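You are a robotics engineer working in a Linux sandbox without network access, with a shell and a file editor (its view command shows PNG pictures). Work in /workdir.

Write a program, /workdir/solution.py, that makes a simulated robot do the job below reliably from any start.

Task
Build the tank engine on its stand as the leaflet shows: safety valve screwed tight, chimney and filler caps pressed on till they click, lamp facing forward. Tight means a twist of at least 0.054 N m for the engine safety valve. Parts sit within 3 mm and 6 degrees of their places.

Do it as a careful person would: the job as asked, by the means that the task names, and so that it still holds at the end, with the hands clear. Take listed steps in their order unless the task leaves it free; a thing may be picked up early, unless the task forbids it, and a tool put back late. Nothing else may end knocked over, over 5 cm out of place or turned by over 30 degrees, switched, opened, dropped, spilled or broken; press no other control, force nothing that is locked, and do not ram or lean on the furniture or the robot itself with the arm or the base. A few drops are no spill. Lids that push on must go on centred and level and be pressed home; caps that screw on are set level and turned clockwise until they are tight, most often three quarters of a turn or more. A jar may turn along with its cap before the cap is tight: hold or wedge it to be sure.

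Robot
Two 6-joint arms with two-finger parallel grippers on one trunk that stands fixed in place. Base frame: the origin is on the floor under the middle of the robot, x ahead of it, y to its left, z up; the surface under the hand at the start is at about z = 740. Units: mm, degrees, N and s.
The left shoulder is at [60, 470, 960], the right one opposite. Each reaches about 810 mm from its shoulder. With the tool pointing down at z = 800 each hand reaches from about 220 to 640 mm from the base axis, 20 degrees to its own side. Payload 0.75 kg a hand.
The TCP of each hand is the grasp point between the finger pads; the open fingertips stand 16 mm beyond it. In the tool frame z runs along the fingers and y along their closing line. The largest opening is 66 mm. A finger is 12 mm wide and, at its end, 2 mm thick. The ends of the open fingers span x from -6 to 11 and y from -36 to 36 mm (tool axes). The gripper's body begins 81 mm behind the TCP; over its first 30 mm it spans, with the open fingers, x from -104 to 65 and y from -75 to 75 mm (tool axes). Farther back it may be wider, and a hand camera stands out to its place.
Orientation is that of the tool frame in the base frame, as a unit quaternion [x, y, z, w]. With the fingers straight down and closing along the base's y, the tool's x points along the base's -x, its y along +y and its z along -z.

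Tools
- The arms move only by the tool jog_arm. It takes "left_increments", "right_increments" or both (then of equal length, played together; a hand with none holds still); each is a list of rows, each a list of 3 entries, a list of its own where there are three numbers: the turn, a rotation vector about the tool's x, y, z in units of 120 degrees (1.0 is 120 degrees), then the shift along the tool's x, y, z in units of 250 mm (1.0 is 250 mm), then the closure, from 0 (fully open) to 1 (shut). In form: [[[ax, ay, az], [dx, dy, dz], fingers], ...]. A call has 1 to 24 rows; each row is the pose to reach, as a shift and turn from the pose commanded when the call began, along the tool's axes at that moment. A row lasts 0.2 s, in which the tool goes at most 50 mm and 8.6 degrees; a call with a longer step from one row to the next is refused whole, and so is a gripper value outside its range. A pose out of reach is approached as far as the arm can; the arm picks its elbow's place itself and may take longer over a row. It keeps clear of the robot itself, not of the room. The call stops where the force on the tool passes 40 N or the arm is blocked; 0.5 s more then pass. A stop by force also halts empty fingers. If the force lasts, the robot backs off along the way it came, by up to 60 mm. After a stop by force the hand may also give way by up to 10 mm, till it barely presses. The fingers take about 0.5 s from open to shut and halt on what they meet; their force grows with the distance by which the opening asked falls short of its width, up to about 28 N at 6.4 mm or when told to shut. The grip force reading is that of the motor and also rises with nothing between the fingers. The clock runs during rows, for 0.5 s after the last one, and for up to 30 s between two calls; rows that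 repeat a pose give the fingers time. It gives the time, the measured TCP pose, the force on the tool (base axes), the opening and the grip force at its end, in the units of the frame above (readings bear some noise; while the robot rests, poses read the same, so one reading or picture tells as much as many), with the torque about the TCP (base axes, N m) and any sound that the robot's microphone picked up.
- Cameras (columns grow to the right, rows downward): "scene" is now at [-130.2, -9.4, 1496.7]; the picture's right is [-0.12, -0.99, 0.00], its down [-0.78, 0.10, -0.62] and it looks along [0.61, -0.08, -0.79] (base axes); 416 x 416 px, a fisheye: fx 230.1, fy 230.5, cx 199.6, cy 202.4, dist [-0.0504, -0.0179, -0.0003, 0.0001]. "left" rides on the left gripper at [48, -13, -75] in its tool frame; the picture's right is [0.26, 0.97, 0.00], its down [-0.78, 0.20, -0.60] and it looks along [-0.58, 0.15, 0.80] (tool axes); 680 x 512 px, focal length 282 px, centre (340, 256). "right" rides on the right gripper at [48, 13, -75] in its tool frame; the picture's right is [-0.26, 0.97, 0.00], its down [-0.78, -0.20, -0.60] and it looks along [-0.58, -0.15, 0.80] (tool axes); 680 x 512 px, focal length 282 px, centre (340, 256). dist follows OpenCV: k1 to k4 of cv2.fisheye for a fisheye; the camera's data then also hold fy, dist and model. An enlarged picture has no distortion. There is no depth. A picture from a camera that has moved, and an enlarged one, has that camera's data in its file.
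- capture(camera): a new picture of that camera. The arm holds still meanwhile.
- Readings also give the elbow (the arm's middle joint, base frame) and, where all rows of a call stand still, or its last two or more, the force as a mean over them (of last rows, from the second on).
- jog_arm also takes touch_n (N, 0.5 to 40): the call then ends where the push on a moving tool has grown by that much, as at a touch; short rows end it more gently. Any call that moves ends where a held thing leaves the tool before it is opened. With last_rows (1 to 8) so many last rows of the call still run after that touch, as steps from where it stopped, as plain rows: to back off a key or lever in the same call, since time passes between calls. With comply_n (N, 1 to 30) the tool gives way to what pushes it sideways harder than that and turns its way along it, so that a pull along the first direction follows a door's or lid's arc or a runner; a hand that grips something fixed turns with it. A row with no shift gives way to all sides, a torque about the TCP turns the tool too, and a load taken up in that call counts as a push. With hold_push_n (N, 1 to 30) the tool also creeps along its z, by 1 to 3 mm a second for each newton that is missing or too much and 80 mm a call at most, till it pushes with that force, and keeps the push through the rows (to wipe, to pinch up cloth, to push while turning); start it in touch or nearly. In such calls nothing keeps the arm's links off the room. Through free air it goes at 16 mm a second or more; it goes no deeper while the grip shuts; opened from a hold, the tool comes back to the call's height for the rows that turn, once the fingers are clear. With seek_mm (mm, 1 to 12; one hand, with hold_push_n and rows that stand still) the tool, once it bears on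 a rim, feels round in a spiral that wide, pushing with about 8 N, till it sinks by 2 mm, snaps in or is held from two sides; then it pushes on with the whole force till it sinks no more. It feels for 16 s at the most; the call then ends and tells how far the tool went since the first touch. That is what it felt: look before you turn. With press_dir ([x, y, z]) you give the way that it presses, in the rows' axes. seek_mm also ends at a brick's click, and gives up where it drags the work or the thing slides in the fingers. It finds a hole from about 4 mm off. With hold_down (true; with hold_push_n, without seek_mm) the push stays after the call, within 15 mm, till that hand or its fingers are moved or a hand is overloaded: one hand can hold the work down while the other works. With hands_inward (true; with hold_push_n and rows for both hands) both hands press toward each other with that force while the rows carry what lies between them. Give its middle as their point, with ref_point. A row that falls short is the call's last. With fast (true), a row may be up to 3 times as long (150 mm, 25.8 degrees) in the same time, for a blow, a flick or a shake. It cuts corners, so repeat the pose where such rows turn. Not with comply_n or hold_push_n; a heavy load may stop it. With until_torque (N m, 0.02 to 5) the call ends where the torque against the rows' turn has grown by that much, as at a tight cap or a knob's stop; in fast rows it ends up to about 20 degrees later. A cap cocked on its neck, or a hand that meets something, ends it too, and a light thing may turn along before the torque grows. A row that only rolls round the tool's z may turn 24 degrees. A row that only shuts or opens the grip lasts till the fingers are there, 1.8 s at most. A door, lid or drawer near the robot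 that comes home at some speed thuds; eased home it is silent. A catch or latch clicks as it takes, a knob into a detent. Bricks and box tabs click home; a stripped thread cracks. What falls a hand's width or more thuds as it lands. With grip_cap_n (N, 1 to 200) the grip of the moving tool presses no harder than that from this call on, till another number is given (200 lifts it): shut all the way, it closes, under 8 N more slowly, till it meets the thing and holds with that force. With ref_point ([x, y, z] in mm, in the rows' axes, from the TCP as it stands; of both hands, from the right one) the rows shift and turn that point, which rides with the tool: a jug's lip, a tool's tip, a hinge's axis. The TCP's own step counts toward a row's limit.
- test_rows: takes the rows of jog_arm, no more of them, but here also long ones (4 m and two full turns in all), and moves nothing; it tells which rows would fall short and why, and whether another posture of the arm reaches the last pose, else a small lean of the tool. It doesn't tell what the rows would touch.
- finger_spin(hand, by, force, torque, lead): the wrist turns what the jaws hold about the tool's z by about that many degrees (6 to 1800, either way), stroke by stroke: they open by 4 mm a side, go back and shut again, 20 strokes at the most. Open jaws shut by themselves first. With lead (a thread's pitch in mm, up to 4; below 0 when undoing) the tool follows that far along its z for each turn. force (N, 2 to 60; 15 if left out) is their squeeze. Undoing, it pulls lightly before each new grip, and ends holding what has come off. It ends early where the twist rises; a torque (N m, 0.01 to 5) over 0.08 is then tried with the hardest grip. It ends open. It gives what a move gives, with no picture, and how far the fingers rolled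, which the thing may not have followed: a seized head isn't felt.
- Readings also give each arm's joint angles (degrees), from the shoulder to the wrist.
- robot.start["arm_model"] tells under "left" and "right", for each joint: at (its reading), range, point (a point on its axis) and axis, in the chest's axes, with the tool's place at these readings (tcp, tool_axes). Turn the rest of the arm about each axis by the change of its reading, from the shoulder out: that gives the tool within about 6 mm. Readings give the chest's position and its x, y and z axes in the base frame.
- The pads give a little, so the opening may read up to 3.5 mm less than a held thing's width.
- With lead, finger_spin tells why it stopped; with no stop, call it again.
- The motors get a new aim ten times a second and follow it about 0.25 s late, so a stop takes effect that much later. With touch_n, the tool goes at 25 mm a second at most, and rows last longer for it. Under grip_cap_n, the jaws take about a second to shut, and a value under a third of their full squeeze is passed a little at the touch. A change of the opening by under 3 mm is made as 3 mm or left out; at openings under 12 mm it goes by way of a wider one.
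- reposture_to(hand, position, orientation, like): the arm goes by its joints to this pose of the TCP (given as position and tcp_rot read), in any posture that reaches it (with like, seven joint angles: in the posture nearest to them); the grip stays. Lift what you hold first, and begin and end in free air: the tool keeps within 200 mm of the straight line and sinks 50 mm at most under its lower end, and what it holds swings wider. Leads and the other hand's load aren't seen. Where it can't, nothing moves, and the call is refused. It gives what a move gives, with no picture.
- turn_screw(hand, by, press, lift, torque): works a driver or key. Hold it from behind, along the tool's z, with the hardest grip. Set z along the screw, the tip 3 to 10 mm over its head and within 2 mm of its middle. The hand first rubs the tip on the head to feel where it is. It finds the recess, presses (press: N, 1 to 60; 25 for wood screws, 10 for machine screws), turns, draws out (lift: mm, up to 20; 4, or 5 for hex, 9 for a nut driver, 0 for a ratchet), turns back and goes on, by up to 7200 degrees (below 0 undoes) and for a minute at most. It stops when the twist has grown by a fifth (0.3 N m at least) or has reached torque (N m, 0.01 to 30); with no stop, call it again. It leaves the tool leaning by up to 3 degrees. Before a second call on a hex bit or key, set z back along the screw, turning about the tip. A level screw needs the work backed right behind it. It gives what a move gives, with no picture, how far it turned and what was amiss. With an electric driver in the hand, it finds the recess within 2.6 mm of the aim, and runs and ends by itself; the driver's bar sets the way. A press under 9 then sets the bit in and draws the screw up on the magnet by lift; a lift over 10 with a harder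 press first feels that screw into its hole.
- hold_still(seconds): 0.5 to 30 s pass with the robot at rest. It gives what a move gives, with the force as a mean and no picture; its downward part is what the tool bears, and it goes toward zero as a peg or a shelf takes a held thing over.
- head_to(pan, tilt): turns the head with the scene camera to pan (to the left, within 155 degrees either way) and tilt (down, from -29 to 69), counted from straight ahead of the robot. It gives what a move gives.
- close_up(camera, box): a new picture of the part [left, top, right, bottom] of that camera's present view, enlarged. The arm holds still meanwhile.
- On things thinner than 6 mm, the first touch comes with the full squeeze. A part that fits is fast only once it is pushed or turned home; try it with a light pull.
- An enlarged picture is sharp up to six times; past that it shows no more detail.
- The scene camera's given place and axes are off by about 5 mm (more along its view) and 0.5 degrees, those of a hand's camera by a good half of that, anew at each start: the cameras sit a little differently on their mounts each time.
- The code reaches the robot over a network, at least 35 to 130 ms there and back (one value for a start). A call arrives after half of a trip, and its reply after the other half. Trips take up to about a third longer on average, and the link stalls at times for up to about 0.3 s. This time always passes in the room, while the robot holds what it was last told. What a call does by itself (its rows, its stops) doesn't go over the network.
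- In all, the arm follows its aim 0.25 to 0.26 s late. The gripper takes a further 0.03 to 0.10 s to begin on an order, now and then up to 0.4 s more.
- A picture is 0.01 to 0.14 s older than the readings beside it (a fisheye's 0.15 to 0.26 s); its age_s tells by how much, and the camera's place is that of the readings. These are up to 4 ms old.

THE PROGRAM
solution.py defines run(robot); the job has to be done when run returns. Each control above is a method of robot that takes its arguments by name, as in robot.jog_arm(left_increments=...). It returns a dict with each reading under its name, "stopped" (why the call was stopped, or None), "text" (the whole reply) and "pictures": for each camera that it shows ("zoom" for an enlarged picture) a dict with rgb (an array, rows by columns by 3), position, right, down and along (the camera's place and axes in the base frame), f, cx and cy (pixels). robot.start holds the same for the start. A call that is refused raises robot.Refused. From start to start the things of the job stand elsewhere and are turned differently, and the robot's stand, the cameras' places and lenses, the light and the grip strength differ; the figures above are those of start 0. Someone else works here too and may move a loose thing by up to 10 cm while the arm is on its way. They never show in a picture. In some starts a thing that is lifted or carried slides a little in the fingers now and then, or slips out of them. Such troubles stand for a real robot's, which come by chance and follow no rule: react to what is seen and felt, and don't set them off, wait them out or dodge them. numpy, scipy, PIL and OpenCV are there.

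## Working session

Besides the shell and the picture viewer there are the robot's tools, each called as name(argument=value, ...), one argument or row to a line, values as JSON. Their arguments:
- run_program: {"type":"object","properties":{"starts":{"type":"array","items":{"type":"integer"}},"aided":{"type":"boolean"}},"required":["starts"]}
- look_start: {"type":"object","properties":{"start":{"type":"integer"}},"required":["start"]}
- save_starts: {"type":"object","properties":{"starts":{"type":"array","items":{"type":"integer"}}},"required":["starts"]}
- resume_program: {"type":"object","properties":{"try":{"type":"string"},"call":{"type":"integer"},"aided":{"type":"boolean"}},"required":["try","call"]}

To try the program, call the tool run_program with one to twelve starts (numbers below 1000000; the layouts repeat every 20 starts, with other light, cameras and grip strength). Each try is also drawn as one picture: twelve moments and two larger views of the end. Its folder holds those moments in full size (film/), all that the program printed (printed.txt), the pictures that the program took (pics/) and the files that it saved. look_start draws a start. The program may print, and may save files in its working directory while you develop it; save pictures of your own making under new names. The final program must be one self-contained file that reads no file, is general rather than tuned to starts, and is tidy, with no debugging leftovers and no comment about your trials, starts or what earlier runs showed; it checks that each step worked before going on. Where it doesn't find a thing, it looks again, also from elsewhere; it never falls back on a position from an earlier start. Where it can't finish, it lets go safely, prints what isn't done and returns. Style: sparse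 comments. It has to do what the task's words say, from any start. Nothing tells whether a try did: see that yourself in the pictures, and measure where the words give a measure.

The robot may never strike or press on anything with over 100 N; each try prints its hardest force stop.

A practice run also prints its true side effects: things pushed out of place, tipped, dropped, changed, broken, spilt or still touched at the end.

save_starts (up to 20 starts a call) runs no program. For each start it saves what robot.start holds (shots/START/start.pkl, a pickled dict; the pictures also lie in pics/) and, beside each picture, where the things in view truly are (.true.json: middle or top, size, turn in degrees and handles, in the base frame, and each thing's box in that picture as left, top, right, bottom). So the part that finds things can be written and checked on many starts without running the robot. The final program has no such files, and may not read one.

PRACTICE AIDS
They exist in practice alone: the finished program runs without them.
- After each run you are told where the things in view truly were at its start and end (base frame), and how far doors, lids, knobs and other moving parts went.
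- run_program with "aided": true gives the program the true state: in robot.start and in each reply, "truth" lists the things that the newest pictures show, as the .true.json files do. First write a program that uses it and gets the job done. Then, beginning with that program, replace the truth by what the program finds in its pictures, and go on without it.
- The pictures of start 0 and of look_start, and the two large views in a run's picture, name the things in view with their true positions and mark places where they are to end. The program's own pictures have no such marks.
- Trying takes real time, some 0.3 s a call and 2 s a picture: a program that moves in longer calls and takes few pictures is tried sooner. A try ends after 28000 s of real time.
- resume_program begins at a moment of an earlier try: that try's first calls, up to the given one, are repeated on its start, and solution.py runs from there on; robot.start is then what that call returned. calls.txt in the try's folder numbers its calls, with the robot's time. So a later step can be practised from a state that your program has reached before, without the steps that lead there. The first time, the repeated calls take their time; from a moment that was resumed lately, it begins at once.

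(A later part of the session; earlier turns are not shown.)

View /workdir/v/a.png

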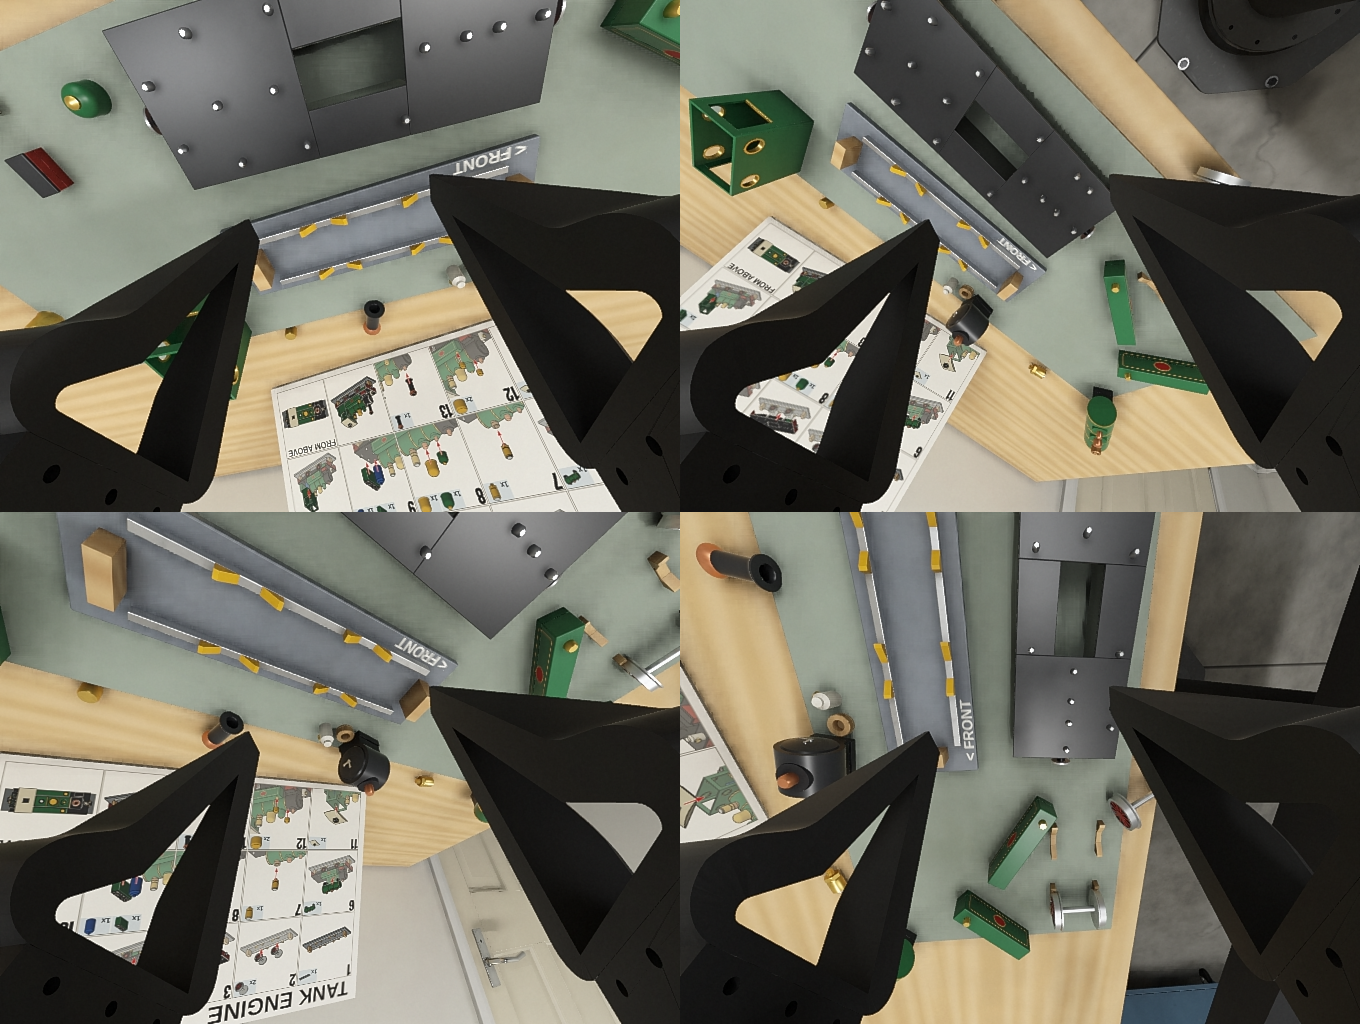

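```bash
cd /workdir; python3 -c "
import pickle
L=pickle.load(open('runs/007_start0/log.pkl','rb'))
T={l['tag']:l for l in L}
print(T['r3']['r']['text'][560:1100]); print(T['r3']['r']['stopped']); print(T['r2']['r']['text'][560:1100])
"
cat > dev/sfm.py <<'EOF'
import pickle,cv2,numpy as np,sys
from scipy.spatial.transform import Rotation as Rot
from scipy.optimize import least_squares
from scipy.sparse import lil_matrix
L=[l for l in pickle.load(open(sys.argv[1],'rb')) if l['h']!='scene' and l['box'] is None]
h=L[0]['h']; L=[l for l in L if l['h']==h]
G=np.array([cv2.cvtColor(l['pic']['rgb'],cv2.COLOR_RGB2GRAY) for l in L])
mask=cv2.erode((np.percentile(G,85,axis=0)>80).astype(np.uint8),np.ones((13,13)))
sift=cv2.SIFT_create(1500,contrastThreshold=0.02)
F=[sift.detectAndCompute(g,mask) for g in G]
P=[np.array([k.pt for k in f[0]])+0.25 for f in F]
R0=[np.array([l['pic'][k] for k in('right','down','along')]).T for l in L]; C0=[np.array(l['pic']['position']) for l in L]
R0=[Rot.from_matrix(r).as_matrix() for r in R0]
f=L[0]['pic']['f']; N=[(p-[340,256])/f for p in P]
par={}
def find(a):
    while par.setdefault(a,a)!=a: a=par[a]
    return a
bf=cv2.BFMatcher()
n=len(L)
for i in range(n):
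    for j in range(i+1,n):
        if j<34 and j-i>2 and i>0: continue
        if i<34 and j>=34 and i%8: continue
        m=[a for a,b in bf.knnMatch(F[i][1],F[j][1],k=2) if a.distance<.72*b.distance]
        if len(m)<15: continue
        a=np.array([x.queryIdx for x in m]); b=np.array([x.trainIdx for x in m])
        E,inl=cv2.findEssentialMat(N[i][a],N[j][b],np.eye(3),cv2.RANSAC,.999,1/f)
        if inl is None or inl.sum()<12: continue
        for x,y in zip(a[inl[:,0]>0],b[inl[:,0]>0]): par[find((i,x))]=find((j,y))
tr={}
for k in list(par): tr.setdefault(find(k),[]).append(k)
X=[];obs=[]
for t in tr.values():
    fr=[a for a,b in t]
    if len(set(fr))<len(fr) or len(t)<3: continue
    Cs=np.array([C0[a] for a in fr])
    if np.ptp(Cs,axis=0).max()<60: continue
    A=np.zeros((3,3));B=np.zeros(3)
    for a,b in t:
        d=R0[a]@np.r_[N[a][b],1]; d/=np.linalg.norm(d); M=np.eye(3)-np.outer(d,d); A+=M; B+=M@C0[a]
    x=np.linalg.solve(A,B)
    if not(650<x[2]<1100 and 200<x[0]<1000): continue
    for a,b in t: obs.append((a,len(X),*N[a][b]))
    X.append(x)
X=np.array(X);obs=np.array(obs);ci=obs[:,0].astype(int);pi=obs[:,1].astype(int)
print(len(X),len(obs),np.bincount(ci))
R0=np.array(R0);C0=np.array(C0);R=R0.copy();C=C0.copy()
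for it in range(60):
    q=np.einsum('nji,nj->ni',R[ci],X[pi]-C[ci]); r=(q[:,:2]/q[:,2:]-obs[:,2:])*f
    e=np.linalg.norm(r,axis=1); s=max(.5,20*.85**it); w=1/(1+(e/s)**2)
    Jq=np.zeros((len(q),2,3));Jq[:,0,0]=Jq[:,1,1]=f/q[:,2];Jq[:,:,2]=-f*q[:,:2]/q[:,2:]**2
    JX=Jq@R[ci].transpose(0,2,1); d=X[pi]-C[ci]
    Jc=np.concatenate([np.cross(JX,d[:,None,:]),-JX],2)
    U=np.zeros((n,6,6));V=np.zeros((len(X),3,3));W=np.zeros((n,6,len(X),3));gc=np.zeros((n,6));gp=np.zeros((len(X),3))
    np.add.at(U,ci,w[:,None,None]*Jc.transpose(0,2,1)@Jc);np.add.at(V,pi,w[:,None,None]*JX.transpose(0,2,1)@JX)
    W[ci,:,pi,:]=w[:,None,None]*Jc.transpose(0,2,1)@JX
    np.add.at(gc,ci,w[:,None]*np.einsum('nij,ni->nj',Jc,r));np.add.at(gp,pi,w[:,None]*np.einsum('nij,ni->nj',JX,r))
    pw=np.array([1/.1**2]*3+[1/10.**2]*3)*.25
    dev=np.c_[Rot.from_matrix(R@R0.transpose(0,2,1)).as_rotvec(),C-C0]
    U+=np.diag(pw);gc+=pw*dev;Vi=np.linalg.inv(V+1e-4*np.eye(3))
    Y=np.einsum('aipj,pjk->aipk',W,Vi).reshape(6*n,-1);Wm=W.reshape(6*n,-1)
    S=-Y@Wm.T
    for i in range(n):S[6*i:6*i+6,6*i:6*i+6]+=U[i]
    dc=-np.linalg.solve(S,gc.ravel()-Y@gp.ravel());dp=-np.einsum('pij,pj->pi',Vi,gp+(Wm.T@dc).reshape(-1,3))
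    dc=dc.reshape(n,6);R=Rot.from_rotvec(dc[:,:3]).as_matrix()@R;C=C+dc[:,3:];X=X+dp
print('med err',np.median(e))
for i,l in enumerate(L):
    Rt=Rot.from_quat(l['r'][h+'_tcp_rot']).as_matrix(); pt=np.array(l['r'][h+'_position'])
    dR=R[i]@R0[i].T; tcp=C[i]+dR@(pt-C0[i])
    print(l['tag'].ljust(6),(e[ci==i]<1).sum(),'rot',np.round(Rot.from_matrix(dR).as_rotvec(degrees=True),1),'tool',np.round(Rt.T@Rot.from_matrix(dR).as_rotvec(degrees=True),1),'dtcp',np.round(tcp-pt,1),l['r'][h+'_joint angles'])
pickle.dump((R,C,X),open(sys.argv[1]+'.sfm','wb'))
EOF
time python3 dev/sfm.py runs/007_start0/log.pkl
```

```text
ow: [261.9, -260.1, 1052.0]
right hand out of reach, approached as far as the arm can: row 3 (row 3: the arm is stretched; short by 3.0 mm and 7.0 degrees)
right joints allow a turn about the tool's z of: [220.0, -120.0]
chest position: [-0.0, -0.0, 960.1]
chest axes: [[1.0, 0.0, 0.0], [0.0, 1.0, 0.0], [0.0, 0.0, 1.0]]
head pan, tilt: [-7.0, 52.0]
None
0.1
right_joint angles: [45.9, 63.3, 0.0, 13.8, -12.9, 121.2, -63.1]
right_elbow: [265.1, -258.1, 1041.9]
right joints allow a turn about the tool's z of: [240.0, -110.0]
chest position: [-0.0, -0.0, 960.1]
chest axes: [[1.0, 0.0, 0.0], [0.0, 1.0, 0.0], [0.0, 0.0, 1.0]]
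head pan, tilt: [-7.0, 52.0]
469 5675 [152 110 122 112 119 113 118 128 158 123 118 114 102 106 112 125 145 136
 131 127 105 127 109 117 122 122 107 109 114 111 120 120 138 113  99 107
  45  50  45  64  47 123  50 137  90  77  61  26 116   7 108  29  11  36
 138  34  37  33]
med err 0.1923233085475175
a0     135 rot [ 1.6 -1.2 -1.2] tool [-1.6 -1.2  1.2] dtcp [-0.   3.9 -3.3] [35.3, 25.2, 0.0, 84.9, -0.1, 70.1, 35.4]
a1     103 rot [ 1.7 -1.2 -1.2] tool [-1.7 -1.2  1.2] dtcp [-0.1  3.8 -3.4] [35.4, 25.3, 0.0, 84.9, -0.2, 70.0, 35.6]
a2     117 rot [ 1.7 -1.3 -1.1] tool [-1.7 -1.2  1.1] dtcp [-0.2  3.4 -3.4] [35.4, 25.3, 0.0, 84.8, -0.2, 70.0, 35.6]
a3     109 rot [ 1.7 -1.3 -1.1] tool [-1.7 -1.3  1.1] dtcp [-0.2  3.1 -3.7] [35.4, 25.3, 0.0, 84.8, -0.2, 70.0, 35.6]
s0_2   112 rot [ 1.7 -1.3 -1. ] tool [-1.7 -1.3  1. ] dtcp [-0.2  2.9 -3.9] [35.4, 25.4, 0.0, 84.6, -0.2, 70.0, 35.6]
s0_2   102 rot [ 1.9 -1.3 -0.9] tool [-1.9 -1.3  0.9] dtcp [-0.6  1.5 -3.5] [35.3, 25.9, 0.0, 83.9, -0.2, 70.0, 35.6]
s0_2   110 rot [ 1.8 -1.  -0.9] tool [-1.8 -1.   0.9] dtcp [-0.5  1.8 -2.2] [35.2, 26.2, 0.0, 83.4, -0.2, 70.2, 35.5]
s0_-2  115 rot [ 1.9 -1.4 -0.7] tool [-1.9 -1.4  0.7] dtcp [-1.   0.8 -4. ] [35.2, 26.2, 0.0, 83.4, -0.2, 70.2, 35.5]
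s0_-2  131 rot [ 1.9 -1.3 -0.8] tool [-1.9 -1.2  0.8] dtcp [-0.8  1.3 -3.1] [35.2, 26.2, 0.0, 83.6, -0.2, 70.1, 35.5]
s0_-2  122 rot [ 1.9 -1.1 -0.8] tool [-1.9 -1.1  0.8] dtcp [-0.4  1.3 -2.2] [35.3, 26.2, 0.0, 83.8, -0.2, 70.1, 35.5]
s0_-2  115 rot [ 1.8 -0.9 -0.8] tool [-1.8 -0.9  0.8] dtcp [-0.1  1.3 -1. ] [35.4, 26.2, 0.0, 84.1, -0.2, 70.0, 35.7]
s0_-2  106 rot [ 1.7 -0.5 -0.9] tool [-1.7 -0.5  0.9] dtcp [0.5 1.4 1.6] [35.5, 26.2, 0.0, 84.7, -0.2, 69.7, 35.8]
s0_-2  91 rot [ 1.7 -0.1 -1. ] tool [-1.7 -0.1  1. ] dtcp [0.8 2.1 3.7] [35.6, 26.1, 0.0, 85.2, -0.3, 69.5, 35.9]
s0_6   102 rot [ 1.7 -0.6 -0.8] tool [-1.7 -0.5  0.8] dtcp [0.5 1.4 1.1] [35.5, 26.2, 0.0, 84.6, -0.3, 69.6, 35.8]
s1_2   106 rot [ 1.8 -0.8 -0.8] tool [-1.8 -0.7  0.8] dtcp [-0.2  1.  -0.1] [35.5, 26.2, 0.0, 84.3, -0.3, 69.8, 35.8]
s1_2   115 rot [ 1.9 -0.9 -0.7] tool [-1.9 -0.9  0.7] dtcp [ 0.   0.9 -1.2] [35.6, 26.2, 0.0, 84.0, -0.3, 69.9, 35.8]
s1_2   119 rot [ 2.  -1.1 -0.4] tool [-2.  -1.1  0.4] dtcp [-0.9 -1.4 -2.9] [35.8, 26.2, 0.0, 83.6, -0.3, 70.2, 36.0]
s1_-2  119 rot [ 2.  -1.1 -0.4] tool [-2.  -1.1  0.4] dtcp [-1.  -1.5 -2.9] [35.8, 26.2, 0.0, 83.5, -0.3, 70.2, 36.0]
s1_-2  109 rot [ 2.  -1.1 -0.4] tool [-2.  -1.1  0.5] dtcp [-1.  -1.3 -2.7] [35.8, 26.2, 0.0, 83.6, -0.3, 70.2, 36.0]
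s1_-2  110 rot [ 1.9 -0.9 -0.7] tool [-1.9 -0.9  0.7] dtcp [-0.6  0.6 -1.4] [35.6, 26.2, 0.0, 83.9, -0.3, 70.0, 35.8]
s1_-2  103 rot [ 1.7 -0.8 -0.9] tool [-1.7 -0.8  0.9] dtcp [ 0.2  1.6 -0.3] [35.4, 26.2, 0.0, 84.3, -0.3, 70.0, 35.6]
s1_-2  118 rot [ 1.6 -0.7 -1. ] tool [-1.6 -0.7  1. ] dtcp [0.4 2.4 0.1] [35.2, 26.2, 0.0, 84.4, -0.3, 69.9, 35.5]
s1_-2  104 rot [ 1.7 -0.8 -0.9] tool [-1.7 -0.8  0.9] dtcp [-0.   1.8  0.1] [35.1, 26.2, 0.0, 84.7, -0.3, 69.7, 35.3]
s1_6   106 rot [ 1.6 -0.6 -1.1] tool [-1.6 -0.6  1.1] dtcp [0.6 3.2 1.3] [35.2, 26.2, 0.0, 84.7, -0.3, 69.7, 35.4]
s2_2   110 rot [ 1.6 -0.7 -1.1] tool [-1.6 -0.7  1.1] dtcp [0.3 3.2 0.4] [35.2, 26.2, 0.0, 84.5, -0.3, 70.0, 35.4]
s2_2   110 rot [ 1.6 -0.8 -1.1] tool [-1.6 -0.8  1.1] dtcp [ 0.1  3.1 -0.4] [35.2, 26.2, 0.0, 84.4, -0.3, 70.3, 35.4]
s2_2   103 rot [ 1.7 -1.  -1. ] tool [-1.7 -1.   1. ] dtcp [-0.   2.9 -1.6] [35.3, 26.2, 0.0, 84.1, -0.3, 70.6, 35.5]
s2_-2  104 rot [ 1.7 -1.  -1. ] tool [-1.7 -1.   1. ] dtcp [-0.1  2.7 -1.8] [35.3, 26.1, 0.0, 84.0, -0.3, 70.6, 35.5]
s2_-2  109 rot [ 1.7 -1.  -0.9] tool [-1.7 -1.   0.9] dtcp [-0.2  2.2 -1.9] [35.3, 26.1, 0.0, 84.0, -0.3, 70.5, 35.5]
s2_-2  103 rot [ 1.8 -1.  -0.9] tool [-1.8 -1.   0.9] dtcp [-0.3  2.  -1.9] [35.3, 26.1, 0.0, 84.0, -0.3, 70.1, 35.5]
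s2_-2  116 rot [ 1.7 -1.  -0.9] tool [-1.7 -1.   0.9] dtcp [-0.5  2.  -1.6] [35.3, 26.1, 0.0, 84.0, -0.3, 69.9, 35.5]
s2_-2  114 rot [ 1.8 -0.9 -0.8] tool [-1.8 -0.9  0.8] dtcp [-0.6  1.3 -1.1] [35.3, 26.1, 0.0, 84.2, -0.3, 69.4, 35.5]
s2_-2  133 rot [ 1.8 -0.8 -0.9] tool [-1.8 -0.8  0.9] dtcp [-0.2  1.5 -0.6] [35.3, 26.1, 0.0, 84.2, -0.3, 69.2, 35.5]
s2_6   108 rot [ 1.8 -0.8 -0.8] tool [-1.8 -0.8  0.8] dtcp [ 0.1  1.7 -0.8] [35.3, 26.2, 0.0, 84.2, -0.3, 69.7, 35.6]
r0     78 rot [1.8 0.9 0.1] tool [-1.8 -0.9 -0.1] dtcp [ 0.1 -2.  -8.6] [57.6, 25.9, 0.0, 77.4, -18.2, 86.0, 6.6]
r1     93 rot [ 1.7 -0.6 -1. ] tool [-0.4 -1.6  1.2] dtcp [0.5 0.4 3.6] [30.6, 22.7, 0.0, 90.4, 7.4, 51.3, -19.2]
r2     32 rot [ 3.8 -1.2  0.6] tool [ 2.3 -3.3 -0.5] dtcp [0.2 2.3 4.4] [45.9, 63.3, 0.0, 13.8, -12.9, 121.2, -63.1]
r3     37 rot [0.1 2.3 0.9] tool [-1.8  0.  -1.6] dtcp [ -4.7  -5.1 -16.4] [46.1, 61.3, 0.0, 13.7, -12.6, 121.6, -49.1]
r4     32 rot [ 2.5 -0.3  0.8] tool [ 0.6 -2.5 -0.8] dtcp [ -2.5  -2.4 -13.3] [46.1, 61.9, 0.0, 13.0, -12.6, 122.0, -49.0]
r5     44 rot [ 1.2  1.8 -0.3] tool [-1.3 -1.7  0.4] dtcp [-1.4  0.3 -3.6] [59.1, 16.8, 0.0, 106.1, -37.6, 60.3, -35.7]
r6     36 rot [ 1.5 -0.6 -1.4] tool [ 0.3 -1.5  1.4] dtcp [6.1 5.1 4.4] [33.3, 0.5, 0.0, 120.3, 5.1, 46.2, -39.8]
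r7     94 rot [1.6 1.1 0.2] tool [-1.1 -1.7 -0. ] dtcp [-2.6  0.9 -8.4] [54.2, 24.9, 0.0, 82.1, -29.2, 80.4, -27.8]
r8     32 rot [ 0.1  2.7 -1.1] tool [1.6 2.4 0. ] dtcp [ 2.1 -4.6  0. ] [79.3, 27.3, 0.0, 107.7, -47.6, 67.9, 134.7]
r9     125 rot [2.  0.4 0.4] tool [-1.9 -0.6 -0.4] dtcp [-2.4 -3.4 -6.7] [49.6, 43.4, 0.0, 56.0, -20.5, 97.2, 25.5]
r10    50 rot [2.2 6.9 3.5] tool [-5.2 -0.  -6.2] dtcp [  4.  -30.6  29.9] [63.4, 42.2, 0.0, 66.6, -33.0, 99.2, 23.3]
r11    62 rot [ 0.1  2.8 -0.6] tool [ 0.   2.8 -0.6] dtcp [ 3.9 -9.1 -1. ] [85.9, 29.0, 0.0, 105.2, -44.3, 78.6, 111.9]
r12    55 rot [1.3 1.7 0.2] tool [-2.1 -0.1  0.6] dtcp [ 5.  -0.1 -2.1] [64.0, -11.9, 0.0, 139.8, -42.8, 41.1, 36.5]
r13    24 rot [-1.7  1.3  0.7] tool [-1.5 -0.5 -1.6] dtcp [ -3.2   5.1 -10.1] [54.2, 42.4, 0.0, 52.4, -26.1, 101.4, -119.1]
r14    103 rot [ 1.9  0.3 -0.3] tool [-1.3 -1.1  0.9] dtcp [ 1.4  4.7 -1.2] [43.8, 5.9, 0.0, 108.4, -18.1, 53.0, 2.5]
r15    6 rot [-4.5 -1.1 -2.6] tool [-3.6  2.6  3. ] dtcp [-4.3 -0.1 57.9] [31.6, 32.3, 0.0, 67.7, 9.6, 82.5, -133.3]
r16    91 rot [ 0.2  2.7 -0.9] tool [0.7 2.7 0.3] dtcp [ 1.4 -5.  -2.3] [73.4, 20.9, 0.0, 116.6, -62.4, 57.2, 123.7]
r17    23 rot [ 1.3 -0.4 -0.7] tool [ 1.3 -0.5  0.7] dtcp [0.6 6.7 2.3] [26.7, 13.1, 0.0, 91.0, 4.7, 71.0, -112.4]
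r18    7 rot [0.9 1.7 2.4] tool [-1.2  2.  -2.1] dtcp [ -9.6 -33.7  -5.5] [73.0, 27.9, 0.0, 101.2, -39.0, 73.9, 133.7]
r19    25 rot [-6.1 -2.7 -4.8] tool [-3.   5.1  5.7] dtcp [-17.4  23.9   2.7] [50.6, 33.3, 0.0, 77.0, -13.9, 89.7, -72.1]
r20    119 rot [ 1.9 -0.3 -0.7] tool [-1.4 -1.1  1. ] dtcp [ 1.7  4.3 -0.3] [39.2, 14.1, 0.0, 99.1, -6.8, 63.1, 11.7]
r21    16 rot [-8.6  2.  -5.3] tool [-10.3   0.5   0.3] dtcp [-11.3  42.3  19.6] [57.6, 4.1, 0.0, 117.1, -35.0, 54.6, -86.9]
r22    22 rot [-0.3  3.5  0.1] tool [-2.3 -2.6 -0.6] dtcp [ 4.8  3.7 11.8] [51.1, 10.4, 0.0, 103.1, -18.3, 63.3, -83.1]
r23    15 rot [ 2.3 15.6 -0.5] tool [  1.8 -15.   -4.4] dtcp [33.3 -3.4 -7.8] [58.2, 32.9, 0.0, 78.9, -25.9, 78.7, -110.2]
real	0m25.259s
user	0m28.649s
sys	0m0.719s
```

```bash
cd /workdir; cat > dev/kin0.py <<'EOF'
import pickle,numpy as np
from scipy.spatial.transform import Rotation as Rot
np.set_printoptions(linewidth=200,suppress=True,precision=2)
S=pickle.load(open('shots/0/start.pkl','rb'))
class K:
    def __init__(s,m):
        i=[0,1,3,4,5,6]
        s.q0=np.array(m['at'])[i]; s.pt=np.array(m['point'])[i]+[0,0,960.1]; a=np.array(m['axis'])[i]; s.ax=a/np.linalg.norm(a,axis=1)[:,None]
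        s.p0=np.array(m['tcp'])+[0,0,960.1]; s.R0=Rot.from_matrix(np.array(m['tool_axes']).T).as_matrix()
    def fk(s,q,jac=False):
        R=np.eye(3);t=np.zeros(3);A=[];P=[]
        for j in range(6):
            A.append(R@s.ax[j]);P.append(R@s.pt[j]+t)
            r=Rot.from_rotvec(s.ax[j]*np.radians(q[j]-s.q0[j])).as_matrix()
            t=t+R@(s.pt[j]-r@s.pt[j]);R=R@r
        p=R@s.p0+t;Rt=R@s.R0
        if jac:
            A=np.array(A);return p,Rt,np.vstack([np.cross(A,p-np.array(P)).T,A.T])
        return p,Rt
    def ik(s,p,R,q):
        q=np.array(q,float)
        for i in range(20):
            a,b,J=s.fk(q,True);e=np.r_[p-a,Rot.from_matrix(R@b.T).as_rotvec()]
            q+=np.degrees(np.linalg.solve(J,e))
        return q
if __name__=='__main__':
    k=K(S['arm_model']['right'])
    print(k.fk(np.zeros(6),True))
    L=[l for l in pickle.load(open('runs/007_start0/log.pkl','rb')) if l['h']!='scene']
    R,C,X=pickle.load(open('runs/007_start0/log.pkl.sfm','rb'))
    h='right'
    for i,l in enumerate(L):
        q=np.array(l['r'][h+'_joint angles'])[[0,1,3,4,5,6]]
        Rt=Rot.from_quat(l['r'][h+'_tcp_rot']).as_matrix(); pt=np.array(l['r'][h+'_position'])
        R0=Rot.from_matrix(np.array([l['pic'][k] for k in('right','down','along')]).T).as_matrix();C0=l['pic']['position']
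        dR=R[i]@R0.T; tcp=C[i]+dR@(pt-C0)
        qr=k.ik(pt,Rt,q);qt=k.ik(tcp,dR@Rt,q);qc=k.ik(*l['cmd'],q) if i<37 else qr
        if i==0: q00=qc
        if i<46: print(l['tag'].ljust(6),'fkerr',np.round(k.fk(q)[0]-pt,1),'cmd',(qc-q00) if i<34 else qc.round(),'read-cmd',qr-qc,'true-read',qt-qr)
EOF
python3 dev/kin0.py
```

```text
(array([ 119.48, -470.06, 1759.85]), array([[ 1., -0., -0.],
       [ 0.,  1., -0.],
       [ 0.,  0.,  1.]]), array([[  0.06, 799.75, 499.78,   0.04, 199.71,   0.  ],
       [ 59.48,   0.  ,   0.  ,   0.09,  -0.  ,  -0.  ],
       [ -0.  , -59.48,   0.03,   0.  ,   0.  ,  -0.  ],
       [  0.  ,  -0.  ,  -0.  ,  -0.  ,   0.  ,  -0.  ],
       [  0.  ,   1.  ,   1.  ,  -0.  ,   1.  ,  -0.  ],
       [  1.  ,   0.  ,  -0.  ,   1.  ,   0.  ,   1.  ]]))
a0     fkerr [0.5 0.  0.2] cmd [0. 0. 0. 0. 0. 0.] read-cmd [-0.02 -0.75  0.59 -0.23  0.45  0.18] true-read [ 0.14 -0.55  1.6   0.64 -2.94  1.1 ]
a1     fkerr [-0.  -0.3 -0.3] cmd [-0.  0.  0.  0. -0. -0.] read-cmd [ 0.03 -0.66  0.51 -0.2   0.29  0.32] true-read [ 0.13 -0.62  1.73  0.66 -3.08  1.05]
a2     fkerr [ 0.2 -0.3  0.1] cmd [ 0.  0.  0.  0. -0.  0.] read-cmd [ 0.07 -0.67  0.49 -0.27  0.22  0.39] true-read [ 0.08 -0.7   1.87  0.67 -3.17  0.94]
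a3     fkerr [-0.  -0.5  0.1] cmd [ 0.  0.  0.  0. -0.  0.] read-cmd [ 0.08 -0.62  0.41 -0.27  0.25  0.4 ] true-read [ 0.06 -0.75  2.    0.68 -3.31  0.87]
s0_2   fkerr [-0.  -0.4 -0.1] cmd [-0.14  0.3  -0.5  -0.    0.2  -0.14] read-cmd [ 0.19 -0.88  0.78 -0.24 -0.02  0.39] true-read [ 0.03 -0.76  2.07  0.7  -3.38  0.8 ]
s0_2   fkerr [ 0.2 -0.3  0.1] cmd [-0.28  0.6  -1.   -0.    0.4  -0.28] read-cmd [ 0.27 -0.65  0.57 -0.31 -0.13  0.61] true-read [-0.14 -1.07  2.51  0.85 -3.61  0.41]
s0_2   fkerr [ 0.1 -0.1  0.1] cmd [-0.42  0.91 -1.51 -0.    0.6  -0.42] read-cmd [ 0.25 -0.7   0.65 -0.21 -0.24  0.55] true-read [-0.14 -0.94  2.03  0.92 -2.99  0.4 ]
s0_-2  fkerr [ 0.  -0.1  0. ] cmd [-0.28  0.6  -1.   -0.    0.4  -0.28] read-cmd [ 0.1  -0.38  0.11 -0.21 -0.01  0.4 ] true-read [-0.17 -1.21  2.85  0.84 -3.87  0.25]
s0_-2  fkerr [-0.1 -0.   0.1] cmd [-0.14  0.3  -0.5  -0.    0.2  -0.14] read-cmd [-0.02 -0.09 -0.18 -0.31  0.05  0.31] true-read [-0.16 -1.1   2.5   0.87 -3.51  0.31]
s0_-2  fkerr [ 0.1 -0.2  0.4] cmd [-0. -0.  0.  0. -0. -0.] read-cmd [-0.05  0.24 -0.46 -0.27  0.26  0.27] true-read [-0.22 -1.    2.14  0.96 -3.07  0.21]
s0_-2  fkerr [ 0.1 -0.1 -0. ] cmd [ 0.14 -0.3   0.49  0.   -0.2   0.14] read-cmd [-0.12  0.56 -0.76 -0.23  0.5   0.19] true-read [-0.28 -0.94  1.78  1.06 -2.63  0.14]
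s0_-2  fkerr [-0.2 -0.3 -0.2] cmd [ 0.29 -0.6   0.98  0.   -0.39  0.29] read-cmd [-0.18  0.86 -0.71 -0.18  0.39  0.12] true-read [-0.37 -0.76  0.95  1.2  -1.57  0.07]
s0_-2  fkerr [ 0.3 -0.6  0.4] cmd [ 0.43 -0.89  1.47  0.   -0.58  0.43] read-cmd [-0.18  1.14 -0.69 -0.24  0.42  0.14] true-read [-0.39 -0.62  0.27  1.36 -0.73  0.09]
s0_6   fkerr [ 0.3 -0.5 -0.1] cmd [-0. -0.  0.  0. -0. -0.] read-cmd [ 0.16  0.3   0.16 -0.25 -0.    0.48] true-read [-0.33 -0.75  1.03  1.11 -1.69  0.08]
s1_2   fkerr [ 0.3 -0.3 -0.1] cmd [ 0.2   0.21 -0.35  0.    0.14  0.2 ] read-cmd [-0.01  0.01  0.32 -0.4  -0.07  0.36] true-read [-0.33 -0.96  1.62  1.11 -2.32  0.06]
s1_2   fkerr [-0.2  0.3 -0. ] cmd [ 0.4   0.43 -0.71  0.    0.28  0.4 ] read-cmd [-0.25 -0.21  0.41 -0.27 -0.16  0.07] true-read [-0.36 -0.98  1.89  1.12 -2.74 -0.04]
s1_2   fkerr [ 0.  -0.4 -0. ] cmd [ 0.6   0.65 -1.07  0.    0.43  0.6 ] read-cmd [-0.15 -0.49  0.46 -0.31 -0.19  0.18] true-read [-0.49 -1.39  2.93  1.05 -3.61 -0.44]
s1_-2  fkerr [ 0.4 -0.3  0.4] cmd [ 0.4   0.43 -0.71  0.    0.28  0.4 ] read-cmd [ 0.06 -0.23  0.04 -0.31 -0.02  0.39] true-read [-0.49 -1.42  2.98  1.07 -3.64 -0.46]
s1_-2  fkerr [ 0.  -0.4  0.2] cmd [ 0.2   0.21 -0.35  0.    0.14  0.2 ] read-cmd [ 0.28  0.   -0.31 -0.41  0.16  0.65] true-read [-0.48 -1.41  2.92  1.07 -3.57 -0.43]
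s1_-2  fkerr [0.3 0.1 0.4] cmd [-0.  0.  0.  0. -0. -0.] read-cmd [ 0.24  0.24 -0.36 -0.37  0.23  0.59] true-read [-0.33 -1.09  2.12  1.09 -2.87 -0.05]
s1_-2  fkerr [-0.3 -0.3  0. ] cmd [-0.2  -0.21  0.35 -0.   -0.14 -0.2 ] read-cmd [ 0.19  0.52 -0.5  -0.26  0.43  0.5 ] true-read [-0.24 -0.81  1.41  1.   -2.22  0.26]
s1_-2  fkerr [ 0.2 -0.2  0.3] cmd [-0.4  -0.42  0.7  -0.   -0.28 -0.4 ] read-cmd [ 0.22  0.67 -0.58 -0.26  0.36  0.54] true-read [-0.17 -0.65  1.06  0.98 -1.91  0.48]
s1_-2  fkerr [-0.1 -0.  -0.3] cmd [-0.61 -0.63  1.04 -0.   -0.41 -0.61] read-cmd [ 0.28  0.79 -0.61 -0.26  0.27  0.49] true-read [-0.24 -0.85  1.41  1.05 -2.2   0.24]
s1_6   fkerr [-0.1 -0.2 -0.1] cmd [-0. -0.  0. -0. -0. -0.] read-cmd [-0.2   0.19  0.41 -0.26 -0.16  0.01] true-read [-0.14 -0.56  0.67  1.05 -1.52  0.55]
s2_2   fkerr [ 0.  -0.1 -0.1] cmd [ 0.   -0.13 -0.18 -0.    0.32  0.  ] read-cmd [-0.19  0.34  0.39 -0.29 -0.12  0.02] true-read [-0.1  -0.61  0.92  0.99 -1.81  0.61]
s2_2   fkerr [-0.2 -0.4 -0.3] cmd [ 0.   -0.27 -0.37 -0.    0.64  0.  ] read-cmd [-0.14  0.44  0.5  -0.39 -0.26  0.11] true-read [-0.06 -0.62  1.11  0.9  -2.06  0.7 ]
s2_2   fkerr [-0.4 -0.  -0.4] cmd [ 0.   -0.4  -0.56 -0.    0.96  0.  ] read-cmd [-0.12  0.62  0.29 -0.31 -0.13  0.1 ] true-read [-0.06 -0.73  1.53  0.86 -2.59  0.67]
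s2_-2  fkerr [0.  0.1 0.5] cmd [ 0.   -0.27 -0.37 -0.    0.64  0.  ] read-cmd [-0.08  0.43  0.1  -0.38  0.15  0.17] true-read [-0.06 -0.76  1.63  0.83 -2.68  0.65]
s2_-2  fkerr [-0.1 -0.3  0.5] cmd [ 0.   -0.13 -0.18 -0.    0.32  0.  ] read-cmd [-0.09  0.38 -0.22 -0.28  0.45  0.24] true-read [-0.11 -0.84  1.77  0.88 -2.79  0.52]
s2_-2  fkerr [0.1 0.  0.6] cmd [-0. -0.  0.  0. -0. -0.] read-cmd [-0.1   0.18 -0.27 -0.3   0.29  0.12] true-read [-0.16 -0.89  1.87  0.95 -2.84  0.4 ]
s2_-2  fkerr [ 0.3 -0.3  0.4] cmd [-0.    0.14  0.18  0.   -0.32 -0.  ] read-cmd [-0.04 -0.   -0.42 -0.34  0.37  0.2 ] true-read [-0.12 -0.88  1.81  0.91 -2.72  0.43]
s2_-2  fkerr [ 0.1 -0.6  0.2] cmd [-0.    0.28  0.36  0.   -0.63 -0.  ] read-cmd [-0.04  0.01 -0.68 -0.31  0.46  0.19] true-read [-0.23 -1.    1.91  1.01 -2.68  0.2 ]
s2_-2  fkerr [ 0.4 -0.4  0.7] cmd [-0.    0.42  0.53  0.   -0.95 -0.  ] read-cmd [-0.04 -0.15 -0.73 -0.28  0.51  0.17] true-read [-0.25 -0.88  1.6   1.04 -2.4   0.23]
s2_6   fkerr [ 0.3 -0.3  0.2] cmd [-0.  0.  0. -0. -0. -0.] read-cmd [-0.02  0.26 -0.13 -0.37 -0.03  0.23] true-read [-0.25 -0.83  1.55  1.02 -2.42  0.22]
r0     fkerr [ 0.2 -0.1  0.7] cmd [ 58.  25.  77. -18.  86.   6.] read-cmd [-0.01  0.71  0.39 -0.38 -0.01  0.39] true-read [-0.82 -0.67  2.35  1.5  -2.95 -0.5 ]
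r1     fkerr [-0.  -0.3  0. ] cmd [ 31.  23.  91.   8.  51. -19.] read-cmd [-0.14 -0.43 -0.27 -0.11  0.29 -0.11] true-read [-0.34 -0.87  1.02  1.32 -1.51 -0.01]
r2     fkerr [-0.3  0.3  0.4] cmd [  46.  415. -692.  -12.  474.  -62.] read-cmd [  -0.38 -350.79  704.94   -0.94 -352.82   -1.17] true-read [ -0.36  -9.31  16.62   2.67 -10.8    1.69]
r3     fkerr [-0.1  0.1  0.6] cmd [ 46.  61.  14. -13. 121. -49.] read-cmd [0. 0. 0. 0. 0. 0.] true-read [-0.46 -5.76 14.67  2.13 -7.42  0.52]
r4     fkerr [-0.1 -0.3  0.7] cmd [ 46.  62.  13. -13. 122. -49.] read-cmd [0. 0. 0. 0. 0. 0.] true-read [ -0.42 -10.31  22.2    2.57 -13.81   1.99]
r5     fkerr [-0.1 -0.2 -0.1] cmd [ 59.  17. 106. -38.  60. -36.] read-cmd [0. 0. 0. 0. 0. 0.] true-read [-0.74 -0.05  0.01  2.31 -0.94 -1.42]
r6     fkerr [-0.3  0.1 -0.4] cmd [ 33.   0. 120.   5.  46. -40.] read-cmd [0. 0. 0. 0. 0. 0.] true-read [-0.19  0.23 -0.96  0.94 -0.63  0.66]
r7     fkerr [ 0.1 -0.3  0.3] cmd [ 54.  25.  82. -29.  80. -28.] read-cmd [0. 0. 0. 0. 0. 0.] true-read [-0.37 -0.31  1.55  1.59 -2.23 -0.09]
r8     fkerr [0.1 0.3 0.5] cmd [ 79.  27. 108. -48.  68. 135.] read-cmd [0. 0. 0. 0. 0. 0.] true-read [-1.46 -0.85  0.01  2.6  -0.66 -2.59]
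r9     fkerr [ 0.2 -0.2  0.4] cmd [ 50.  43.  56. -20.  97.  26.] read-cmd [0. 0. 0. 0. 0. 0.] true-read [-0.54 -1.94  4.28  1.42 -3.75  0.03]
r10    fkerr [-0.1 -0.3  0.4] cmd [ 63.  42.  66. -33.  99.  23.] read-cmd [0. 0. 0. 0. 0. 0.] true-read [-3.57 -8.53  7.25  3.33 -2.37 -9.07]
r11    fkerr [0.1 0.1 0.1] cmd [ 86.  29. 105. -44.  79. 112.] read-cmd [0. 0. 0. 0. 0. 0.] true-read [-1.67 -1.69  1.73  1.74 -1.84 -2.07]
```

```bash
cd /workdir; python3 - <<'EOF'
import sys; sys.path.insert(0,'dev')
from kin0 import *
for s in range(0,20,3):
    S=pickle.load(open(f'shots/{s}/start.pkl','rb'))
    for h in('left','right'):
        k=K(S['arm_model'][h]); p,R,J=k.fk(np.zeros(6),True)
        pic=S['pictures'][h]; Rt=Rot.from_quat(S[h+'_tcp_rot']).as_matrix()
        print(s,h,p,np.round(J[3:].sum(0)),J[0,[1,2,4]],np.diag(R),'cam',Rt.T@(pic['position']-np.array(S[h+'_position'])),(Rt.T@pic['along']).round(3).tolist(),pic['f'],pic['cx'],pic['cy'],S[h+'_position'])
    pic=S['pictures']['scene']; print('  ',S['chest position'],S['head pan, tilt'],pic['position'],pic['f'],pic['cx'],pic['cy'],pic['dist'],pic['rgb'].shape)
EOF
```

```text
0 left [ 119.36  469.93 1759.89] [-1.  1.  1. -1.  1. -1.] [799.79 499.86 199.82] [1. 1. 1.] cam [ 48.47 -11.75 -74.34] [-0.577, 0.154, 0.802] 281.8 340.0 256.0 [353.3, 21.1, 983.6]
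0 right [ 119.48 -470.06 1759.85] [1. 1. 1. 1. 1. 1.] [799.75 499.78 199.71] [1. 1. 1.] cam [ 48.48  12.5  -75.16] [-0.576, -0.153, 0.803] 281.8 340.0 256.0 [465.4, -326.1, 987.6]
   [-0.0, -0.0, 960.1] [-7.0, 52.0] [-130.2   -9.4 1496.7] 230.1 199.6 202.4 [-0.05 -0.02 -0.    0.  ] (416, 416, 3)
3 left [ 119.45  470.04 1759.74] [-1.  1.  1. -1.  1. -1.] [799.64 499.64 199.71] [1. 1. 1.] cam [ 47.14 -12.91 -74.04] [-0.577, 0.151, 0.803] 281.8 340.0 256.0 [360.1, 213.0, 1004.5]
3 right [ 119.47 -470.06 1759.76] [1. 1. 1. 1. 1. 1.] [799.66 499.7  199.72] [1. 1. 1.] cam [ 48.3   13.3  -75.12] [-0.576, -0.154, 0.803] 281.8 340.0 256.0 [328.3, -132.2, 1033.6]
   [-0.0, 0.0, 960.1] [6.2, 40.0] [-119.7    9.4 1514. ] 230.1 199.6 202.4 [-0.05 -0.02 -0.    0.  ] (416, 416, 3)
6 left [ 119.24  469.96 1759.85] [-1.  1.  1. -1.  1. -1.] [799.75 499.78 199.81] [1. 1. 1.] cam [ 48.87 -12.3  -74.21] [-0.575, 0.152, 0.804] 281.8 340.0 256.0 [319.5, 152.0, 1065.8]
6 right [ 119.64 -469.95 1759.86] [1. 1. 1. 1. 1. 1.] [799.76 499.74 199.72] [1. 1. 1.] cam [ 48.35  12.14 -75.04] [-0.576, -0.154, 0.803] 281.8 340.0 256.0 [380.7, -172.3, 995.3]
   [0.2, -0.1, 960.0] [17.8, 44.6] [-126.9   25.7 1507.1] 230.1 199.6 202.4 [-0.05 -0.02 -0.    0.  ] (416, 416, 3)
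9 left [ 119.48  469.98 1759.82] [-1.  1.  1. -1.  1. -1.] [799.72 499.77 199.72] [1. 1. 1.] cam [ 47.79 -13.81 -74.09] [-0.578, 0.152, 0.801] 281.8 340.0 256.0 [280.8, 73.2, 1083.4]
9 right [ 119.49 -470.   1760.  ] [1. 1. 1. 1. 1. 1.] [799.9  499.87 199.81] [1. 1. 1.] cam [ 47.68  13.34 -75.2 ] [-0.576, -0.154, 0.802] 281.8 340.0 256.0 [371.0, -192.8, 1011.2]
   [-0.0, -0.1, 960.0] [0.9, 68.8] [-149.8    0.9 1476.9] 230.1 199.6 202.4 [-0.05 -0.02 -0.    0.  ] (416, 416, 3)
12 left [ 119.5   469.97 1759.82] [-1.  1.  1. -1.  1. -1.] [799.72 499.74 199.72] [1. 1. 1.] cam [ 47.96 -14.01 -74.09] [-0.577, 0.152, 0.802] 281.8 340.0 256.0 [339.7, 99.4, 1000.0]
12 right [ 119.48 -469.99 1759.85] [1. 1. 1. 1. 1. 1.] [799.75 499.73 199.71] [1. 1. 1.] cam [ 47.72  13.34 -75.1 ] [-0.578, -0.155, 0.801] 281.8 340.0 256.0 [303.9, -182.0, 1077.5]
   [-0.1, -0.0, 960.1] [-4.8, 44.5] [-123.    -7.1 1507.3] 230.1 199.6 202.4 [-0.05 -0.02 -0.    0.  ] (416, 416, 3)
15 left [ 119.37  470.03 1759.79] [-1.  1.  1. -1.  1. -1.] [799.69 499.71 199.71] [1. 1. 1.] cam [ 48.17 -12.57 -73.54] [-0.578, 0.153, 0.802] 281.8 340.0 256.0 [266.8, 115.0, 1085.3]
15 right [ 119.49 -469.98 1759.82] [1. 1. 1. 1. 1. 1.] [799.72 499.69 199.71] [1. 1. 1.] cam [ 48.38  13.19 -75.22] [-0.576, -0.154, 0.803] 281.8 340.0 256.0 [325.0, -140.4, 1030.6]
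   [0.1, 0.2, 960.1] [-4.4, 46.1] [-124.4   -6.4 1505. ] 230.1 199.6 202.4 [-0.05 -0.02 -0.    0.  ] (416, 416, 3)
18 left [ 119.57  469.99 1759.8 ] [-1.  1.  1. -1.  1. -1.] [799.7  499.7  199.71] [1. 1. 1.] cam [ 48.85 -12.86 -74.14] [-0.578, 0.151, 0.802] 281.8 340.0 256.0 [344.6, 82.0, 1030.2]
18 right [ 119.5  -469.99 1759.93] [1. 1. 1. 1. 1. 1.] [799.83 499.81 199.81] [1. 1. 1.] cam [ 48.18  12.54 -74.99] [-0.578, -0.155, 0.801] 281.8 340.0 256.0 [332.3, -254.6, 1088.3]
   [-0.0, -0.0, 960.0] [-25.0, 66.6] [-151.6  -25.8 1476.8] 230.1 199.6 202.4 [-0.05 -0.02 -0.    0.  ] (416, 416, 3)
```

```bash
cd /workdir; mkdir -p src; cat > src/a_base.py <<'EOF'
"""Builds the model tank engine on its stand, in the order of its leaflet."""
import cv2
import numpy as np
from scipy.spatial import ConvexHull
from scipy.spatial.transform import Rotation

HANDS = ("left", "right")
UP = np.array([0.0, 0.0, 1.0])


# ---------------------------------------------------------------- frames

def rot(vector):
    """Rotation matrix (or a stack of them) of a rotation vector in degrees."""
    return Rotation.from_rotvec(np.array(vector, float), degrees=True).as_matrix()


def rotvec(matrix):
    return Rotation.from_matrix(matrix).as_rotvec(degrees=True)


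def about(axis, angle):
    return rot(np.multiply.outer(angle, np.eye(3)["xyz".index(axis)]))


def frame(R=np.eye(3), p=(0, 0, 0)):
    R, p = np.asarray(R, float), np.asarray(p, float)
    T = np.zeros(np.broadcast_shapes(R.shape[:-2], p.shape[:-1]) + (4, 4))
    T[..., :3, :3], T[..., :3, 3], T[..., 3, 3] = R, p, 1
    return T


def shift(x, y=None, z=None):
    return frame(p=x if y is None else (x, y, z))


def inv(T):
    R = np.swapaxes(T[..., :3, :3], -1, -2)
    return frame(R, -(R @ T[..., :3, 3:])[..., 0])


def apply(T, points):
    return np.asarray(points, float) @ T[:3, :3].T + T[:3, 3]


def unit(v):
    return v / np.maximum(np.linalg.norm(v, axis=-1, keepdims=True), 1e-12)


def norm(v):
    return np.linalg.norm(v, axis=-1)


def angle(a, b):
    return np.degrees(np.arccos(np.clip(np.sum(unit(a) * unit(b), -1), -1, 1)))


def swing(a, b):
    """The smallest rotation that takes direction a to b."""
    axis = np.cross(a, b)
    if norm(axis) < 1e-9:
        axis = np.cross(a, np.eye(3)[np.argmin(np.abs(a))])
    return rot(unit(axis) * angle(a, b))


def turned(T, R, point):
    return frame(R, point - R @ point) @ T


def heading(T):
    return np.degrees(np.arctan2(T[1, 0], T[0, 0]))


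# ---------------------------------------------------------------- arm kinematics

SHOULDER = {"left": np.array([60, 470, 960.1]), "right": np.array([60, -470, 960.1])}
MIRROR = {"left": np.array([-1, 1, 1, -1, 1, -1]), "right": np.ones(6)}
ELBOW_OFFSET, LINK, WRIST = 59.5, 300.0, 199.7
UPPER_ARM = np.hypot(ELBOW_OFFSET, LINK)
BEND = np.degrees(np.arctan2(ELBOW_OFFSET, LINK))
Q_LOW = np.array([-120, -60, 38, -115, 14, -170])
Q_HIGH = np.array([120, 66, 160, 115, 121, 170])
DOWN = np.diag([-1.0, 1.0, -1.0])


def chain(hand, q):
    """Tool pose, joint axes and points on them."""
    q = np.asarray(q, float)
    R = np.broadcast_to(np.eye(3), q.shape[:-1] + (3, 3))
    p = np.broadcast_to(SHOULDER[hand], q.shape[:-1] + (3,))
    links = {1: (ELBOW_OFFSET, 0, LINK), 2: (0, 0, LINK), 5: (0, 0, WRIST)}
    axes, points = [], []
    for j, axis in enumerate("zyyzyz"):
        axes.append(R[..., "xyz".index(axis)])
        points.append(p)
        R = R @ about(axis, q[..., j])
        p = p + R @ np.array(links.get(j, (0, 0, 0)), float)
    return frame(R, p), np.stack(axes, -2), np.stack(points, -2)


def forward(hand, q):
    return chain(hand, q)[0]


def jacobian(hand, q):
    """Shift (mm) and turn (degrees) of the tool for a degree of each joint."""
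    T, axes, points = chain(hand, q)
    return np.vstack([np.radians(np.cross(axes, T[:3, 3] - points)).T, axes.T])


def joints_for(hand, T):
    """Joint angles for a tool pose, elbow up; out of reach the elbow is straight."""
    w = T[..., :3, 3] - WRIST * T[..., :3, 2] - SHOULDER[hand]
    q1 = np.degrees(np.arctan2(w[..., 1], w[..., 0]))
    bend = np.arccos(np.clip((np.sum(w * w, -1) - UPPER_ARM ** 2 - LINK ** 2) / (2 * UPPER_ARM * LINK), -1, 1))
    lean = np.arctan2(np.hypot(w[..., 0], w[..., 1]), w[..., 2])
    q2 = np.degrees(lean - np.arctan2(LINK * np.sin(bend), UPPER_ARM + LINK * np.cos(bend))) - BEND
    q3 = np.degrees(bend) + BEND
    M = np.swapaxes(about("z", q1) @ about("y", q2 + q3), -1, -2) @ T[..., :3, :3]
    q4 = np.arctan2(M[..., 1, 2], M[..., 0, 2])
    q5 = np.arccos(np.clip(M[..., 2, 2], -1, 1))
    q6 = np.arctan2(M[..., 2, 1], -M[..., 2, 0])
    return np.stack([q1, q2, q3, np.degrees(q4), np.degrees(q5), np.degrees(q6)], -1)


def joint_room(q):
    """Degrees to the nearest end of the comfortable joint range."""
    return np.minimum(q - Q_LOW, Q_HIGH - q).min(-1)


def camera_mount(hand):
    side = 1 if hand == "right" else -1
    return frame(about("z", 15 * side) @ about("y", -36.65) @ about("z", 90), (48.2, 13.0 * side, -74.6 - 0.5 * side))
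EOF
python3 - <<'EOF'
import sys,pickle; sys.path.insert(0,'src')
from a_base import *
np.set_printoptions(linewidth=200,suppress=True,precision=3)
for h in HANDS:
    E=[];M=[]
    for s in range(20):
        S=pickle.load(open(f'shots/{s}/start.pkl','rb'))
        q=np.array(S[h+'_joint angles'])[[0,1,3,4,5,6]]*MIRROR[h]
        T=frame(Rotation.from_quat(S[h+'_tcp_rot']).as_matrix(),S[h+'_position'])
        pic=S['pictures'][h]; C=frame(np.array([pic[k] for k in('right','down','along')]).T,pic['position'])
        D=inv(camera_mount(h))@inv(forward(h,q))@C
        E.append(np.r_[joints_for(h,T)-q,rotvec(D[:3,:3]),D[:3,3]])
    print(np.mean(E,0)); print(np.std(E,0))
EOF
```

```text
[ 0.014 -0.021  0.049  0.021 -0.084 -0.041 -0.043 -0.094  0.056  0.12   0.017  0.112]
[0.028 0.055 0.09  0.037 0.089 0.053 0.072 0.048 0.067 0.846 0.587 0.389]
[-0.001 -0.017  0.055 -0.008 -0.091  0.047 -0.039  0.071 -0.088 -0.142 -0.019  0.347]
[0.031 0.063 0.083 0.047 0.077 0.043 0.066 0.054 0.084 0.418 0.263 0.732]
```

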